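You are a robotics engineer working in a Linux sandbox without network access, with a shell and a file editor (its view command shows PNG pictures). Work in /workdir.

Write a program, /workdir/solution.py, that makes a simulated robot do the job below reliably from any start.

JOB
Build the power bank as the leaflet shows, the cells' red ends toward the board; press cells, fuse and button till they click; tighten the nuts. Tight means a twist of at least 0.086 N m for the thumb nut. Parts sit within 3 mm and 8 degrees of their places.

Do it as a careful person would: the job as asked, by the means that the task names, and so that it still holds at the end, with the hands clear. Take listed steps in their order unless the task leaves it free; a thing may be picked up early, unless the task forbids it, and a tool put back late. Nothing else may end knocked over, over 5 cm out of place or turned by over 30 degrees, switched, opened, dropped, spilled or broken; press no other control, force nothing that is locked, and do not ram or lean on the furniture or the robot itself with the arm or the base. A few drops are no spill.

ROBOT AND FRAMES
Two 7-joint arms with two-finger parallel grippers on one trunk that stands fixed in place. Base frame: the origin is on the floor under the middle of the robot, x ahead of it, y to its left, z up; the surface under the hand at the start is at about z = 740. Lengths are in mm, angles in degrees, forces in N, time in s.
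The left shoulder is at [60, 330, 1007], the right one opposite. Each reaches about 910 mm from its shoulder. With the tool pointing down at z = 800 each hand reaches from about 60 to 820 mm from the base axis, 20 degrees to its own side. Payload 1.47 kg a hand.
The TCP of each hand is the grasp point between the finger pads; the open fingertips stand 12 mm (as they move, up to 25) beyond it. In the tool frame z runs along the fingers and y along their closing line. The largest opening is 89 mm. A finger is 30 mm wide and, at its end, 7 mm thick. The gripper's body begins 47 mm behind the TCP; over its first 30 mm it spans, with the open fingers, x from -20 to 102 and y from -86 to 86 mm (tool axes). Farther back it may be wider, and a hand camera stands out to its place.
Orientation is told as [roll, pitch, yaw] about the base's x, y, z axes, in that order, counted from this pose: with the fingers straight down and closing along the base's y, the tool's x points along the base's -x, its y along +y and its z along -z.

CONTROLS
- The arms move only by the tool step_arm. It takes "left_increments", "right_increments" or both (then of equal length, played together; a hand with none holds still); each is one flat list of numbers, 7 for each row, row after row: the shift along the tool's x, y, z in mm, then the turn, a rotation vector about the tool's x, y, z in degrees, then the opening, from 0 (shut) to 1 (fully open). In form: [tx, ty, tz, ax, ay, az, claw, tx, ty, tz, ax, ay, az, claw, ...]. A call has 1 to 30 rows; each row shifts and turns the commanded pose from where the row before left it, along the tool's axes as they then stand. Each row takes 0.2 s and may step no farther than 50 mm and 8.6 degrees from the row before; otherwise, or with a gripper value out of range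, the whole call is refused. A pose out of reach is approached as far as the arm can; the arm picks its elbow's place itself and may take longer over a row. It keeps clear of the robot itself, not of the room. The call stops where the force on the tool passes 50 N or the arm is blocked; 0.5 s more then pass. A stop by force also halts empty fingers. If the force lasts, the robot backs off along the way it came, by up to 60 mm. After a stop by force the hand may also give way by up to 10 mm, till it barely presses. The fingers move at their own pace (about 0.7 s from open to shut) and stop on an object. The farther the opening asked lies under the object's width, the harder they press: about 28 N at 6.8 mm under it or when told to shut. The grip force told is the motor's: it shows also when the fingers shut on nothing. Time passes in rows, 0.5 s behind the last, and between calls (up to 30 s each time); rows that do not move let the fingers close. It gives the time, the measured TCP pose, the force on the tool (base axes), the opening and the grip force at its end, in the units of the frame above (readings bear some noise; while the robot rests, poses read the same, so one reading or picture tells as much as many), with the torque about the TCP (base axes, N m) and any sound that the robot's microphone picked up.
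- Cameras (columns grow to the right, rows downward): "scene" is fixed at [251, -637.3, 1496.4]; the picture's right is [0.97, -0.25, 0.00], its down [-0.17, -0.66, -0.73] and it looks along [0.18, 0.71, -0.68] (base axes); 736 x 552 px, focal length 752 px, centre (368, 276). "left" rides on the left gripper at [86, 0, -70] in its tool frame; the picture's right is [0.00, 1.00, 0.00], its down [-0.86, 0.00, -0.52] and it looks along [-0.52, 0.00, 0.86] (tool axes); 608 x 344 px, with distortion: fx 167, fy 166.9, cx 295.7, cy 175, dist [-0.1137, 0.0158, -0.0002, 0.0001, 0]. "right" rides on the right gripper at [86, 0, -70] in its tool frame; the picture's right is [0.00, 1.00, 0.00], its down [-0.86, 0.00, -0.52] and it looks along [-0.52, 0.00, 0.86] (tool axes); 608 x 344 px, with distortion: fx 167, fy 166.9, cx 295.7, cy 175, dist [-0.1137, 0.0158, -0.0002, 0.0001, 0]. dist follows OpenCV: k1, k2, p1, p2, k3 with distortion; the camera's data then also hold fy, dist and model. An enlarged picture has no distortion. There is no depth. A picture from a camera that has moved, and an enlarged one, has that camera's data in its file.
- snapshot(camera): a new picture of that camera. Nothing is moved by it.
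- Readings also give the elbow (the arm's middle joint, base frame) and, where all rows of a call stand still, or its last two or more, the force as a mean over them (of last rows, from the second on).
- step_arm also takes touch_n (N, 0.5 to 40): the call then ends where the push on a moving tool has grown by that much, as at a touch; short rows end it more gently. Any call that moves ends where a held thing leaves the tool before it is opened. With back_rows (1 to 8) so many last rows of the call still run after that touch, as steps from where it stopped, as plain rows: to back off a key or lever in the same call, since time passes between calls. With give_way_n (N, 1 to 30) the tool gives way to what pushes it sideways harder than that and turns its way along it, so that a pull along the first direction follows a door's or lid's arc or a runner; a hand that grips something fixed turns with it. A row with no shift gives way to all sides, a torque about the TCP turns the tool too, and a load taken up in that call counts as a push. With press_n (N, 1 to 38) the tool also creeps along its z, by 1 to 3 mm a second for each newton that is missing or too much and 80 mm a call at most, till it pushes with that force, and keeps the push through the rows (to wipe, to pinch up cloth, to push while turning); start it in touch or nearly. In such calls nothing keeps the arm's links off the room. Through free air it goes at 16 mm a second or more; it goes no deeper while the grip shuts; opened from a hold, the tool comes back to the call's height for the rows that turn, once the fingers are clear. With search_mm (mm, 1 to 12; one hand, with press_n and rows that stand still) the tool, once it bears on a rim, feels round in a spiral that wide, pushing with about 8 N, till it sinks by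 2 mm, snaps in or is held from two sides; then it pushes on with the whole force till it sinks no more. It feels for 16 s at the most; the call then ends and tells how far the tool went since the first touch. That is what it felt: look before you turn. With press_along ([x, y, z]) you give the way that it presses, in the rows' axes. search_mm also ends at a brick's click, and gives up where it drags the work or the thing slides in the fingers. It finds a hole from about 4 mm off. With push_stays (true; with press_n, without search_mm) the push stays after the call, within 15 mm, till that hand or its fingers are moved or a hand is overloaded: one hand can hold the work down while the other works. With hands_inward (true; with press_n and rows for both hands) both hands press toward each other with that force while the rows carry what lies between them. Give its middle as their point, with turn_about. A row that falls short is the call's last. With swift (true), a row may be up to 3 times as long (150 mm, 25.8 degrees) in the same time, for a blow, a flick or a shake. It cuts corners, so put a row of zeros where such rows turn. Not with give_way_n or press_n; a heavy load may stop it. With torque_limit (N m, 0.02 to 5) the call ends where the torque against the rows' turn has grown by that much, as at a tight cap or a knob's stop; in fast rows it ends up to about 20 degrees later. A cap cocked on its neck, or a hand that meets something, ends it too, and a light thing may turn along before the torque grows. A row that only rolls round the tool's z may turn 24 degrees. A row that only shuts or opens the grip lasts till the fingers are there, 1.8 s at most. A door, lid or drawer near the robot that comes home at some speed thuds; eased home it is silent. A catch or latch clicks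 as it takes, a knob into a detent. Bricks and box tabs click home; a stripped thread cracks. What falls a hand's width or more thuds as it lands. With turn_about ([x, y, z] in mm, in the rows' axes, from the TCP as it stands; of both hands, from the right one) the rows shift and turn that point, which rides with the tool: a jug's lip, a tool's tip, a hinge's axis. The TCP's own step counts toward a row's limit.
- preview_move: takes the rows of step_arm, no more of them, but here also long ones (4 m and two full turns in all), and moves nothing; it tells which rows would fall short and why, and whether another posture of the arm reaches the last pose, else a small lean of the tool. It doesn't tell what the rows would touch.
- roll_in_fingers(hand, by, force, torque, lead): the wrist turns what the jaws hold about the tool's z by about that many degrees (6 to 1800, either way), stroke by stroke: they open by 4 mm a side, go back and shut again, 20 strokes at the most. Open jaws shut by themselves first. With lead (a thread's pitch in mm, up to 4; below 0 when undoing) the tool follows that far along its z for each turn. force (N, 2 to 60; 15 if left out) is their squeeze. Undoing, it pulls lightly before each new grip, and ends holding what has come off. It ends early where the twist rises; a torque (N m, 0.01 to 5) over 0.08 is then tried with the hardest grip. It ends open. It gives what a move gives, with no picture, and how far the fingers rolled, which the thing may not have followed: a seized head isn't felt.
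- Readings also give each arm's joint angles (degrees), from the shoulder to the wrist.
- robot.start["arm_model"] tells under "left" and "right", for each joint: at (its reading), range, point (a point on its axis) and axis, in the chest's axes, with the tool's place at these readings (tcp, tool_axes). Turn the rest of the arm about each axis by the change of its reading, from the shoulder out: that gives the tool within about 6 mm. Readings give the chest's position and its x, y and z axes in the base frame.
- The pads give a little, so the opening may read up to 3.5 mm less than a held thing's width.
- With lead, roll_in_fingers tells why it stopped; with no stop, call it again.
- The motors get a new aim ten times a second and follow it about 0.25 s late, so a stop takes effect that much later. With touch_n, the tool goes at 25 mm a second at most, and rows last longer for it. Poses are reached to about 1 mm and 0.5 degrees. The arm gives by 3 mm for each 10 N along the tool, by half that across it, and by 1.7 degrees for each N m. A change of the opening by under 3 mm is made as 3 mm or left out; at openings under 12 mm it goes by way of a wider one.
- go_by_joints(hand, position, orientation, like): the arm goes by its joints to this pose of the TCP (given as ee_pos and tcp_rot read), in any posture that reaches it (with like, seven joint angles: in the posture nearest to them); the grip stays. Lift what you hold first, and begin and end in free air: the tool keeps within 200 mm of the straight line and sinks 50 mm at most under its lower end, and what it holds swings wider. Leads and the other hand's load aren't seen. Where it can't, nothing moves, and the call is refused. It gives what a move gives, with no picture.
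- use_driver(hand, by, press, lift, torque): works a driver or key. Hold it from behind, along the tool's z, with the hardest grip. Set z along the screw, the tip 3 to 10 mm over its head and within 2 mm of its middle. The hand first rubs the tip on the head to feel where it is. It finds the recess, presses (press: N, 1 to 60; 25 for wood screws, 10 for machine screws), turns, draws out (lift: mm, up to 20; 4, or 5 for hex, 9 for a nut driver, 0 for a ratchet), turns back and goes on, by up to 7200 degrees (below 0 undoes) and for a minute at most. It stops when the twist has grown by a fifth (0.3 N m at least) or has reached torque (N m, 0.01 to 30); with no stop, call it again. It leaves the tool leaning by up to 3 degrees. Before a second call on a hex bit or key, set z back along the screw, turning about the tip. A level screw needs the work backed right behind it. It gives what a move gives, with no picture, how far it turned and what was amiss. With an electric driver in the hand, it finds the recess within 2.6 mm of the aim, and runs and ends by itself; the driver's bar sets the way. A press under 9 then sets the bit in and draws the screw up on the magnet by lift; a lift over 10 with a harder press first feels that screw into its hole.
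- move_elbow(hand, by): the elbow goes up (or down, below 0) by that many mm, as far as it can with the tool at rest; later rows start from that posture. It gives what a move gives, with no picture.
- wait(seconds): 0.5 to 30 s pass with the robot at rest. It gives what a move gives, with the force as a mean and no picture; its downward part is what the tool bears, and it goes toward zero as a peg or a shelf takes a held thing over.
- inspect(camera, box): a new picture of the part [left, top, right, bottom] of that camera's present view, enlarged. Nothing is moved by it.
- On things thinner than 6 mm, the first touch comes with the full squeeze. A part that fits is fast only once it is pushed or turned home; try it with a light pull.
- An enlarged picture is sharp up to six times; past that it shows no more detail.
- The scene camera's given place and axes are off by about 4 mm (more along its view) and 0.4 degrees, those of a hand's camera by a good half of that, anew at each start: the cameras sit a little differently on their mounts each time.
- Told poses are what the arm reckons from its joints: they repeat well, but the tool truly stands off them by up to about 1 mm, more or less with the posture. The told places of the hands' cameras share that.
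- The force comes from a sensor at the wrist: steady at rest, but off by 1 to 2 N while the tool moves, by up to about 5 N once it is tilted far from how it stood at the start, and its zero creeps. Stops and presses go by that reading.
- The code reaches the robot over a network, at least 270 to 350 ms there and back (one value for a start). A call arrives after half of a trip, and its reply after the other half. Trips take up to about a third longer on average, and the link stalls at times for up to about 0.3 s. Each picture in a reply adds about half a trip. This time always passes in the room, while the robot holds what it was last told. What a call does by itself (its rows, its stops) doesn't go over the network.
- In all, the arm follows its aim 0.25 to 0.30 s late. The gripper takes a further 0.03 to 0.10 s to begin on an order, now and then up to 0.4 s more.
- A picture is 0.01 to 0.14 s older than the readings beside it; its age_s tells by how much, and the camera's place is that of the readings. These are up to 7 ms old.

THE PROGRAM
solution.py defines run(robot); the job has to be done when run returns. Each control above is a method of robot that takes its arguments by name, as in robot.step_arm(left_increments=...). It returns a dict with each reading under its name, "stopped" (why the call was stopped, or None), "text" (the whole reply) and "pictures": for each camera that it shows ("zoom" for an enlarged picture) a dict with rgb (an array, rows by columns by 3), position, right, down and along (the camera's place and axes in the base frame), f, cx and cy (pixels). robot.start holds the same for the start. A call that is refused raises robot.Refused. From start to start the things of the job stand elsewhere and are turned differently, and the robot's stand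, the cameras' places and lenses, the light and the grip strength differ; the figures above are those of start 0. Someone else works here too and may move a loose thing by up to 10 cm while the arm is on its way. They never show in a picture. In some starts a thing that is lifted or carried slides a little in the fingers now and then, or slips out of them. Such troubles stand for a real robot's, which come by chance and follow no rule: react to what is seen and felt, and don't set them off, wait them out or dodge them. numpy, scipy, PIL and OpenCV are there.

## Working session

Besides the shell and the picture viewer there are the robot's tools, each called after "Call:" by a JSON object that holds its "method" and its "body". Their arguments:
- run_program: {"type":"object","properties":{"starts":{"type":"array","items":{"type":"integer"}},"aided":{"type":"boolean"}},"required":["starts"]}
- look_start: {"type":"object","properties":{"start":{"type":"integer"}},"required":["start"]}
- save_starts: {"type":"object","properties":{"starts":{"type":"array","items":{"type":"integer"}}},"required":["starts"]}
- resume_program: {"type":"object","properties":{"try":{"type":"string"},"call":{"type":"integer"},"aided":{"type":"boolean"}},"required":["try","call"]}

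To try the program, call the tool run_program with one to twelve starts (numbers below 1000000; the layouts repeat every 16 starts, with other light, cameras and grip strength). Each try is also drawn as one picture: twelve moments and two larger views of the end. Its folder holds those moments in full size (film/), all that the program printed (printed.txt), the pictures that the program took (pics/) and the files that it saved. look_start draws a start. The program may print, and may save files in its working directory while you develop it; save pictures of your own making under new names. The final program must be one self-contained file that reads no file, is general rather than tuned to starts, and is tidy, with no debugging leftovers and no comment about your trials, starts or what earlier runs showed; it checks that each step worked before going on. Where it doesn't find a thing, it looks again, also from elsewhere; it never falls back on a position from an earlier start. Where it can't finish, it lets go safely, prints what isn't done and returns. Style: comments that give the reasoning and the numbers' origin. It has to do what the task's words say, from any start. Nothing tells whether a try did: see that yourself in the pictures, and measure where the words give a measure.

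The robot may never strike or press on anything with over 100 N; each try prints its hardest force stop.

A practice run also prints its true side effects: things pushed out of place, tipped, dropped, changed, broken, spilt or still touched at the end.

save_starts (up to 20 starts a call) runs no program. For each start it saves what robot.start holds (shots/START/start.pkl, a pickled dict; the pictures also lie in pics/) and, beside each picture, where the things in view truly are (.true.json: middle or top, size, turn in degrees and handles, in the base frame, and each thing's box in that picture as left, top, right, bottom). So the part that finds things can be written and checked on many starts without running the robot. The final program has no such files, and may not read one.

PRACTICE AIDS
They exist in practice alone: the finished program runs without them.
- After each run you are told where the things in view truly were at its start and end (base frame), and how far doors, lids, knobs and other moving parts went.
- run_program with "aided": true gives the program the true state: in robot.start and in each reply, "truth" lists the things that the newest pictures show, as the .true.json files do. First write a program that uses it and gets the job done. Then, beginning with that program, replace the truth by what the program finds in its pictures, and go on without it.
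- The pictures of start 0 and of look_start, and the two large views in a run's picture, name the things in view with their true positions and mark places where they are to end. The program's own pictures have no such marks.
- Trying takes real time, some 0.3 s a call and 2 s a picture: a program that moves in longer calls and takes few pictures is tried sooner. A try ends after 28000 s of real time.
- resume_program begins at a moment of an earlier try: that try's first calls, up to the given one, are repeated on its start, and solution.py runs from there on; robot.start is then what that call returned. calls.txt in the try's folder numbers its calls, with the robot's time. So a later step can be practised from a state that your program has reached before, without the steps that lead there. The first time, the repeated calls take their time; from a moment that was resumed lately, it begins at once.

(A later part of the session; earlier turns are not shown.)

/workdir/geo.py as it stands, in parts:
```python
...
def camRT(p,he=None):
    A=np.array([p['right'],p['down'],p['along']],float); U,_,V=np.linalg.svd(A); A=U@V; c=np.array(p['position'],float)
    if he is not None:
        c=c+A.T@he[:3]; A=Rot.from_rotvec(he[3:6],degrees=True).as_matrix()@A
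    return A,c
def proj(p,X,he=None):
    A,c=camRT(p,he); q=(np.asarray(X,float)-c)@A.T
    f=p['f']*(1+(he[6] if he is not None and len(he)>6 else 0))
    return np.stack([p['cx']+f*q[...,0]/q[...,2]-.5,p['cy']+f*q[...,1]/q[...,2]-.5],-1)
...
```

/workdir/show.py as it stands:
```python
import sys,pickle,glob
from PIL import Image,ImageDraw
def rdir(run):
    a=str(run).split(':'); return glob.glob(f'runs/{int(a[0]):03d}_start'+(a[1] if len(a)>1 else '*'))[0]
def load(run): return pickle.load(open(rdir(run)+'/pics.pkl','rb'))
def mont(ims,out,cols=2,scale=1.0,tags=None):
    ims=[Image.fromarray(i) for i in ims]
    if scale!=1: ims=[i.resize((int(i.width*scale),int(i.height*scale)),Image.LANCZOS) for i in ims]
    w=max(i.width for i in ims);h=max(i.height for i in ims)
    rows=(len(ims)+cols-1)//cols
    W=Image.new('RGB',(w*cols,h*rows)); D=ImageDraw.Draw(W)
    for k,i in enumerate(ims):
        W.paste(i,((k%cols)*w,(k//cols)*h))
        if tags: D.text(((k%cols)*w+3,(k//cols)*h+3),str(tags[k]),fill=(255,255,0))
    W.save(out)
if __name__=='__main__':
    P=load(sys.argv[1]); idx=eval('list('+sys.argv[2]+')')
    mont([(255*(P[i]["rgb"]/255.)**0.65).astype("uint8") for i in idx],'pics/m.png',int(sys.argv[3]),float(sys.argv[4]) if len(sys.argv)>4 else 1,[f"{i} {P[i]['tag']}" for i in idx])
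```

```bash
cd /workdir && f=runs/012_start0/log.txt; head -5 $f | cut -c1-1800; grep -v -E "^(t[0-9]|##|   j)" $f | tail -2 | cut -c1-900; grep "##" $f
```

```text
{'at': [37.45, -11.37, 1.48, 111.4, 0.28, 79.98, -141.11], 'range': [[-175.0, 175.0], [-116.0, 118.0], [-175.0, 175.0], [-3.0, 181.0], [-175.0, 175.0], [-95.0, 178.0], [-175.0, 175.0]], 'point': [[60.0, -330.0, 0.0], [60.0, -330.0, 0.0], [14.1, -365.1, 287.2], [54.2, -332.8, 297.6], [327.1, -112.4, 314.3], [327.1, -112.4, 314.3], [386.3, -64.8, 217.3]], 'axis': [[0.0, 0.0, 1.0], [-0.608, 0.7939, 0.0], [-0.1565, -0.1199, 0.9804], [-0.6279, 0.7783, -0.0051], [0.7669, 0.6177, -0.1741], [-0.6273, 0.7788, -0.0003], [0.0001, -0.0003, -1.0]], 'slides': [False, False, False, False, False, False, False], 'tcp': [386.3, -64.8, 67.5], 'tool_axes': [[-1.0, 0.0007, -0.0001], [0.0007, 1.0, -0.0003], [0.0001, -0.0003, -1.0]]}
[250, 100, 350, 200] (346, 608, 3) 559.0 288.7 260.4 ['position', 'right', 'down', 'along', 'f', 'cx', 'cy', 'age_s', 'rgb', 'tag', 'cam', 'state']
[280, 60, 330, 220] (346, 608, 3) 343.3 283.5 251.7 ['position', 'right', 'down', 'along', 'f', 'cx', 'cy', 'age_s', 'rgb', 'tag', 'cam', 'state']
[200, 100, 400, 150] (346, 608, 3) 474.1 289.7 322.9 ['position', 'right', 'down', 'along', 'f', 'cx', 'cy', 'age_s', 'rgb', 'tag', 'cam', 'state']
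[280, 150, 310, 170] (346, 608, 3) 1999.9 312.2 353.2 ['position', 'right', 'down', 'along', 'f', 'cx', 'cy', 'age_s', 'rgb', 'tag', 'cam', 'state']
{'stopped': None, 'text': 'every row is in reach', 'every row is in reach': '', 'pictures': {}}
{'stopped': None, 'text': 'every row is in reach', 'every row is in reach': '', 'pictures': {}}
## travel [0.85 0.54 0.3 ] [ 0.   0.1 -0.2]
## down20 [-0.25  0.14  0.  ] [ 0.   0.  -0.1]
## hold [-0.15  0.34  0.1 ] [ 0.   0.  -0.1]
## down3 [0.15 0.24 0.  ] [ 0.   0.  -0.1]
## down2 hold [-0.05  0.24 -0.1 ] [ 0.   0.  -0.1]
## x.4 [-0.45  0.24  0.1 ] [ 0.   0.  -0.1]
## y.4 z1.2 [-0.55 -0.36  0.  ] [ 0.   0.  -0.1]
## down step1 [ 0.55 -0.56 -0.5 ] [ 0.   0.  -0.1]
## down touch step1 [ 0.05  0.04 -0.6 ] [ 0.   0.  -0.1]
## down touch step3 [-0.05  0.24 -0.4 ] [ 0.   0.  -0.1]
## travel [ 0.23  0.05 -0.3 ] [-0.1 -0.1 -0.2]
## down20 [ 0.33 -0.05  0.2 ] [ 0.   0.  -0.1]
## hold [0.53 0.15 0.  ] [ 0.   0.  -0.1]
## down3 [ 0.43  0.05 -0.4 ] [ 0.   0.  -0.1]
## down2 hold [ 0.73  0.05 -0.3 ] [ 0.   0.  -0.1]
## x.4 [ 0.33  0.15 -0.1 ] [ 0.   0.  -0.1]
## y.4 z1.2 [ 0.23 -0.45  0.  ] [ 0.   0.  -0.1]
## down step1 [ 0.53  0.25 -0.6 ] [ 0.   0.  -0.1]
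## down touch step1 [ 0.33  0.05 -0.7 ] [ 0.   0.  -0.1]
## down touch step3 [ 0.43  0.25 -0.3 ] [ 0.   0.  -0.1]
## travel [ 0.3   1.07 -0.1 ] [0.2 0.2 0.2]
## down20 [ 0.5   0.67 -0.2 ] [0.1 0.  0.1]
## hold [ 0.2   0.37 -0.3 ] [0.1 0.  0.1]
## down3 [ 0.2   0.27 -0.7 ] [0.1 0.  0.1]
## down2 hold [ 0.1   0.57 -0.5 ] [0.1 0.  0.1]
## x.4 [-0.3   0.57 -0.4 ] [ 0.1 -0.   0. ]
## y.4 z1.2 [-0.1  -0.13 -0.3 ] [0.1 0.  0.1]
## down step1 [-0.4  -0.03 -0.2 ] [0.1 0.  0.1]
## down touch step1 [ 0.    0.47 -0.8 ] [0.1 0.  0.1]
## down touch step3 [ 0.2   0.57 -0.3 ] [0.1 0.  0.1]
## travel [-0.05  0.99 -0.1 ] [0.1 0.  0.1]
## down20 [0.15 0.79 0.  ] [0.2 0.  0.1]
## hold [ 0.25  0.09 -0.7 ] [ 0.1 -0.   0. ]
## down3 [ 0.25  0.39 -1.1 ] [ 0.1 -0.   0. ]
## down2 hold [ 0.35  0.19 -0.9 ] [ 0.1 -0.   0. ]
## x.4 [ 0.05  0.29 -0.7 ] [ 0.1 -0.   0. ]
## y.4 z1.2 [-0.05 -0.11 -0.8 ] [ 0.1 -0.   0. ]
## down step1 [ 0.05  0.29 -0.8 ] [ 0.1 -0.   0. ]
## down touch step1 [-0.05  0.19 -0.5 ] [ 0.1 -0.   0. ]
## down touch step3 [ 0.35  0.69 -1.  ] [0.1 0.  0.1]
## travel [-0.45  0.95 -0.6 ] [ 0.1 -0.1  0.1]
## down20 [-0.55 -0.15 -1.  ] [0. 0. 0.]
## hold [-0.35 -0.15 -0.7 ] [ 0.  -0.1  0. ]
## down3 [-0.65  0.05 -1.1 ] [0. 0. 0.]
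## down2 hold [-0.05  0.25 -0.9 ] [0. 0. 0.]
## x.4 [-0.45  0.25 -0.8 ] [ 0.  -0.1  0. ]
## y.4 z1.2 [-0.65 -0.05 -0.6 ] [0. 0. 0.]
## down step1 [-0.55  0.25 -1.3 ] [0. 0. 0.]
## down touch step1 [-0.25  0.75 -0.8 ] [0. 0. 0.]
## down touch step3 [-0.25  0.25 -1.4 ] [0. 0. 0.]
## travel [ 0.35 -0.13 -1.1 ] [-0.1 -0.1 -0.3]
## down20 [ 0.55  0.37 -0.8 ] [ 0.   0.  -0.2]
## hold [ 0.45  0.37 -0.6 ] [-0.  -0.1 -0.2]
## down3 [ 0.65  0.37 -0.6 ] [-0.  -0.1 -0.2]
## down2 hold [ 0.65  0.17 -0.9 ] [-0.  -0.1 -0.2]
## x.4 [ 0.25  0.27 -0.8 ] [-0.  -0.1 -0.2]
## y.4 z1.2 [ 0.05 -0.33 -0.6 ] [-0.  -0.1 -0.2]
## down step1 [ 0.05 -0.13 -1.9 ] [ 0.   0.  -0.2]
## down touch step1 [ 0.05  0.27 -1.1 ] [-0.  -0.1 -0.2]
## down touch step3 [ 0.05  0.27 -1.5 ] [ 0.   0.  -0.2]
```

```bash
cd /workdir && cat > t5.py <<'E'
from geo import *
import json
from show import rdir
def uvl(rgb):
    L=np.log(cv2.GaussianBlur(rgb.astype(np.float32),(0,0),0.8)+3); return np.dstack([L[...,0]-L[...,1],L[...,2]-L[...,1],L[...,1]])
from collections import defaultdict
S=defaultdict(list)
for s in (1,6,12,15):
    P=load(f'10:{s}'); T=json.load(open(rdir(f'10:{s}')+'/truth.json'))
    cov=[t for t in T if t['name']=='clear cover'][0]['centre']; CX,CY=cov[0]-115.5,cov[1]
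    tab={}
    for h in('left','right'):
        a=np.concatenate([uvl(p['rgb']).reshape(-1,3) for p in P[:4] if p['cam']==h])
        g=a[(a[:,0]<-.06)&(a[:,1]<-.03)&(a[:,0]>-.5)]; tab[h]=np.median(g,0); print(s,h,tab[h].round(3),g.std(0).round(3))
    def add(name,c,yaw,xs,ys,z):
        a=np.radians(yaw); pts=np.array([[c[0]+x*np.cos(a)-y*np.sin(a),c[1]+x*np.sin(a)+y*np.cos(a),z] for x in xs for y in ys])
        for p in P:
            A,o=camRT(p)
            if ((pts-o)@A[2]).min()<20 or np.linalg.norm(pts.mean(0)[:2]-o[:2])>(o[2]-740)*.85: continue
            uv=proj(p,pts).round().astype(int)
            if uv.min()<2 or uv[:,0].max()>605 or uv[:,1].max()>(343 if p['tag']=='survey' else 230): continue
            if 'U' not in p: p['U']=uvl(p['rgb'])-tab[p['cam']]
            S[name].append(p['U'][uv[:,1],uv[:,0]])
    ls=np.linspace
    for t in T:
        c=t['centre'];n=t['name']
        if n=='blue cell' and t['tilt']==0: add('cell',c,t['yaw'],ls(-26,18,8),ls(-5,5,5),c[2]+6); add('band',c,t['yaw'],[27,28],ls(-4,4,5),c[2]+7)
        if n=='cell clamp': add('clamp',c,t['yaw'],ls(-3,3,3),ls(-19,19,8),747.5)
        if n=='thumb nut': add('nut',c,0,[-4,4],[-4,4],750)
        if n=='orange fuse': add('fuse',c,t['yaw'],ls(-5,5,5),[-3,-2],744)
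        if n=='red button cap': add('cap',c,t['yaw'],ls(-2,2,3),ls(-3,3,3),751)
        if n=='circuit board': add('board',c,t['yaw'],[-20,20],ls(-10,-6,3),742)
        if n=='clear cover': add('cover',c,0,ls(-20,20,5),ls(-95,95,15),759)
    add('wood',[CX,CY+200],0,ls(-100,70,15),ls(-25,25,3),745)
    add('wood',[CX,CY],0,[-38,38],ls(-70,70,8),747)
    add('tray',[CX+120,CY-380],0,ls(-80,80,8),ls(-60,60,8),745)
    add('saucer',[CX-135,CY-305],0,ls(-15,15,4),ls(-15,15,4),745)
    add('case',[CX,CY],0,ls(-6,6,2),ls(-90,90,15),750)
    for q in ((-100,-60),(70,100),(170,60),(60,-150),(-70,130),(-190,-60)): add('table',[CX+q[0],CY+q[1]],0,ls(-6,6,3),ls(-6,6,3),740)
col=dict(table=(0,255,0),wood=(150,100,50),tray=(200,160,100),saucer=(120,30,30),case=(255,255,255),cover=(130,130,255),cell=(0,80,255),band=(255,0,150),cap=(255,0,0),clamp=(120,120,120),nut=(255,255,0),fuse=(255,130,0),board=(0,150,120))
im=np.zeros((800,1300,3),np.uint8)
for k in np.arange(-2,2.1,.5):
    cv2.line(im,(int(600+k*300),0),(int(600+k*300),800),(40,40,40)); cv2.line(im,(0,int(300-k*300)),(1300,int(300-k*300)),(40,40,40))
for n,c in col.items():
    a=np.concatenate(S[n]); print(f'{n:7s}',len(a),*[np.percentile(a[:,i],[3,15,50,85,97]).round(2) for i in range(3)])
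    for u,v,_ in a: cv2.circle(im,(int(600+u*300),int(300-v*300)),1,c,-1)
mont([im],'pics/m.png',1)
E
python t5.py
```

```text
1 left [-0.093 -0.158  4.529] [0.029 0.061 0.388]
1 right [-0.106 -0.161  4.676] [0.031 0.038 0.403]
6 left [-0.139 -0.101  4.423] [0.031 0.044 0.188]
6 right [-0.13  -0.133  4.621] [0.033 0.039 0.244]
12 left [-0.144 -0.101  4.568] [0.029 0.03  0.217]
12 right [-0.108 -0.105  4.534] [0.031 0.038 0.225]
15 left [-0.147 -0.123  4.576] [0.027 0.02  0.276]
15 right [-0.19  -0.117  4.622] [0.031 0.021 0.304]
table   558 [-0.1  -0.01 -0.    0.01  0.12] [-0.12 -0.01  0.    0.02  0.11] [-0.89 -0.41 -0.01  0.16  0.28]
wood    276 [0.15 0.27 0.34 0.37 0.38] [-0.26 -0.24 -0.19 -0.12  0.08] [-0.68 -0.34 -0.    0.16  0.41]
tray    64 [0.37 0.37 0.39 0.4  0.41] [-0.28 -0.24 -0.21 -0.18 -0.15] [-0.38 -0.19 -0.03  0.1   0.14]
saucer  64 [0.46 0.49 0.71 0.8  0.86] [-0.32 -0.21 -0.15 -0.07 -0.07] [-1.55 -1.23 -0.87 -0.39 -0.31]
case    420 [0.1  0.12 0.15 0.16 0.17] [0.06 0.06 0.07 0.09 0.11] [-1.29 -0.74 -0.1   0.22  0.49]
cover   375 [-0.16 -0.14 -0.1   0.04  0.13] [0.08 0.16 0.27 0.29 0.3 ] [-0.86 -0.75 -0.5  -0.4   0.19]
cell    880 [-0.86 -0.79 -0.69 -0.38 -0.2 ] [0.4  0.47 0.53 0.55 0.57] [-0.83 -0.42 -0.17  0.02  0.24]
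band    260 [-0.53  0.64  1.3   1.55  1.66] [-0.07 -0.01  0.07  0.36  0.56] [-2.13 -1.34 -1.01 -0.36 -0.08]
cap     99 [0.14 1.   1.22 1.47 1.55] [-0.06 -0.02  0.04  0.07  0.08] [-1.78 -1.49 -1.17 -0.54 -0.26]
clamp   504 [0.02 0.08 0.12 0.14 0.15] [0.04 0.1  0.12 0.15 0.18] [-1.98 -1.34 -0.87 -0.69 -0.58]
nut     140 [0.03 0.25 0.36 0.39 0.4 ] [-1.   -0.82 -0.74 -0.49 -0.03] [-1.16 -0.72 -0.07  0.61  0.83]
fuse    170 [0.59 0.65 0.76 0.8  0.82] [-1.3  -1.13 -0.79 -0.34 -0.22] [-0.93 -0.59 -0.38  0.1   0.28]
board   60 [-0.77 -0.61 -0.32 -0.14 -0.05] [-0.27 -0.24 -0.15 -0.07 -0.02] [-0.94 -0.83 -0.37 -0.22 -0.02]
```

View /workdir/pics/m.png

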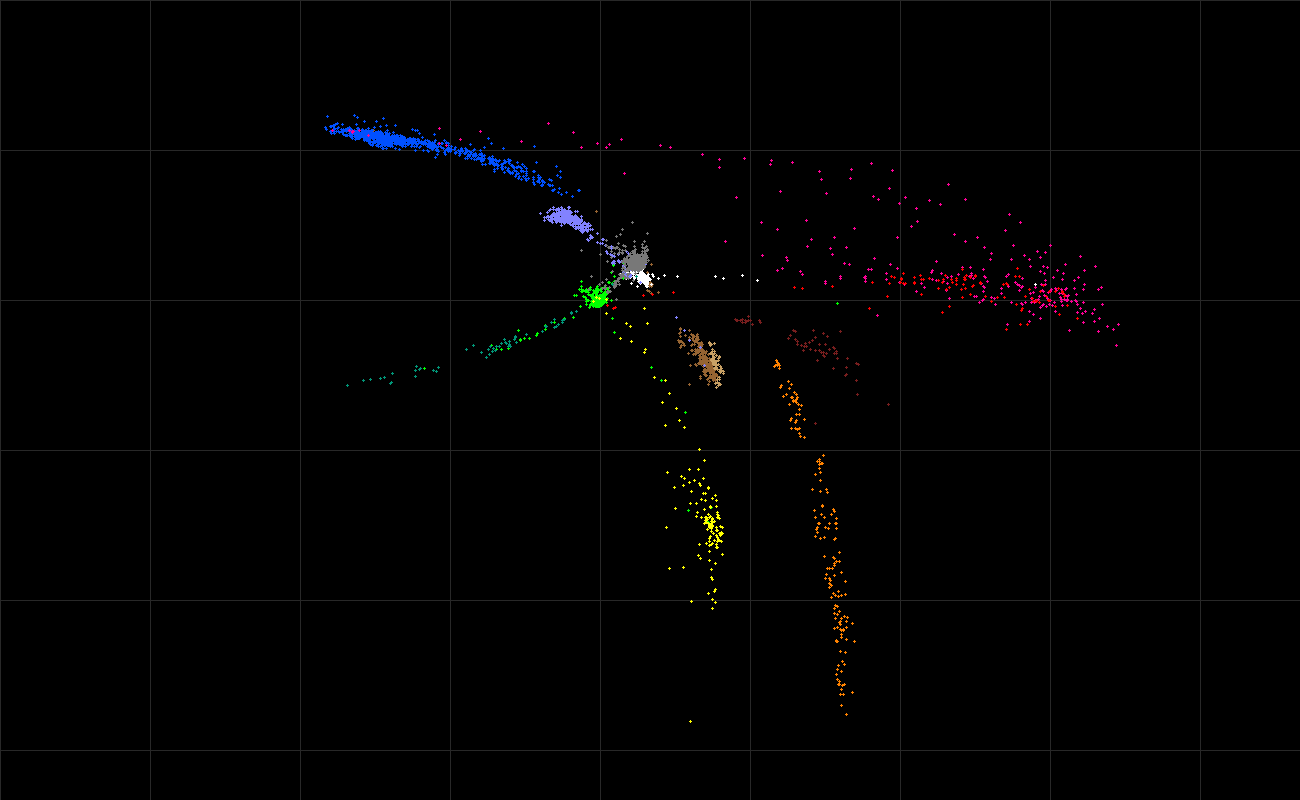

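```bash
cd /workdir && python - <<'E'
from show import *
for r in (4,5,6,7,8,9): print(r,[(i,p['tag']) for i,p in enumerate(load(r))])
print([(i,p['tag'],p['cam'][0]) for i,p in enumerate(load('10:12'))])
E
```

```text
4 [(0, 'top-20'), (1, 'top55'), (2, 'top130'), (3, 'obl-20'), (4, 'obl55'), (5, 'obl130'), (6, 'obl90-20'), (7, 'obl9055'), (8, 'obl90130'), (9, 'obl-90130'), (10, 'obl-9055'), (11, 'obl-90-20'), (12, 'fing1'), (13, 'fing0.75'), (14, 'fing0.5'), (15, 'fing0.25'), (16, 'fing0.1'), (17, 'fing0')]
5 [(0, 'board0'), (1, 'board-90'), (2, 'board-180'), (3, 'boardtop'), (4, 'fuse0'), (5, 'fuse-90'), (6, 'fuse-180'), (7, 'fusetop'), (8, 'block0'), (9, 'block-90'), (10, 'block-180'), (11, 'blocktop'), (12, 'clamp0'), (13, 'clamp-90'), (14, 'clamp-180'), (15, 'clamptop'), (16, 'nut0'), (17, 'nut-90'), (18, 'nut-180'), (19, 'nuttop'), (20, 'cap0'), (21, 'cap-90'), (22, 'cap-180'), (23, 'captop'), (24, 'plate0'), (25, 'plate-90'), (26, 'plate-180'), (27, 'platetop')]
6 [(0, 'held'), (1, 'hover'), (2, 'down'), (3, 'placed'), (4, 'held'), (5, 'hover'), (6, 'down'), (7, 'placed'), (8, 'held'), (9, 'hover'), (10, 'down'), (11, 'placed'), (12, 'cell'), (13, 'cell hover'), (14, 'cell down'), (15, 'cell dropped'), (16, 'touch'), (17, 'pressed')]
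7 [(0, 'cell hover'), (1, 'cell hover'), (2, 'cell hover'), (3, 'clamp hover'), (4, 'clamp'), (5, 'clamp hover'), (6, 'clamp'), (7, 'board hover'), (8, 'board down'), (9, 'board'), (10, 'board')]
8 [(0, 'hover'), (1, 'held'), (2, 'A sees'), (3, 'B sees'), (4, 'A sees'), (5, 'B there'), (6, 'B grips'), (7, 'scene'), (8, 'B has'), (9, 'hover')]
9 [(0, 'B sees'), (1, 'hover'), (2, 'fuse down'), (3, 'fuse pressed'), (4, 'fuse'), (5, 'cap hover'), (6, 'B sees'), (7, 'hover'), (8, 'cap down'), (9, 'cap'), (10, 'cover'), (11, 'near end'), (12, 'far end'), (13, 'cover on'), (14, 'nut hover'), (15, 'nut down'), (16, 'rolled'), (17, 'rolled'), (18, 'rolled')]
[(0, 'survey', 'l'), (1, 'survey', 'r'), (2, 'survey', 'l'), (3, 'survey', 'r'), (4, 'cal', 'r'), (5, 'cal', 'r'), (6, 'cal', 'r'), (7, 'cal', 'r'), (8, 'fingers', 'r'), (9, 'cell clamp', 'r'), (10, 'cell clamp', 'r'), (11, 'circuit board', 'r'), (12, 'blue cell', 'r'), (13, 'orange fuse', 'r'), (14, 'red button cap', 'r'), (15, 'thumb nut', 'r'), (16, 'thumb nut', 'r'), (17, 'cal', 'l'), (18, 'cal', 'l'), (19, 'cal', 'l'), (20, 'cal', 'l'), (21, 'fingers', 'l'), (22, 'blue cell', 'l'), (23, 'blue cell', 'l'), (24, 'blue cell', 'l'), (25, 'thumb nut', 'l')]
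```

```bash
cd /workdir && python - <<'E'
from show import *
L=[(5,0),(5,4),(5,7),(5,20),(5,21),(5,24),(5,25),(6,1),(6,13),(7,7),(9,1),(9,7),(9,11),(9,14),(4,15)]
C={r:load(r) for r in (4,5,6,7,9)}
mont([(255*(C[r][i]["rgb"]/255.)**0.65).astype("uint8") for r,i in L],'pics/m.png',3,0.9,[f"{r}:{i} {C[r][i]['tag']}" for r,i in L])
E
```

```text
(no output)
```

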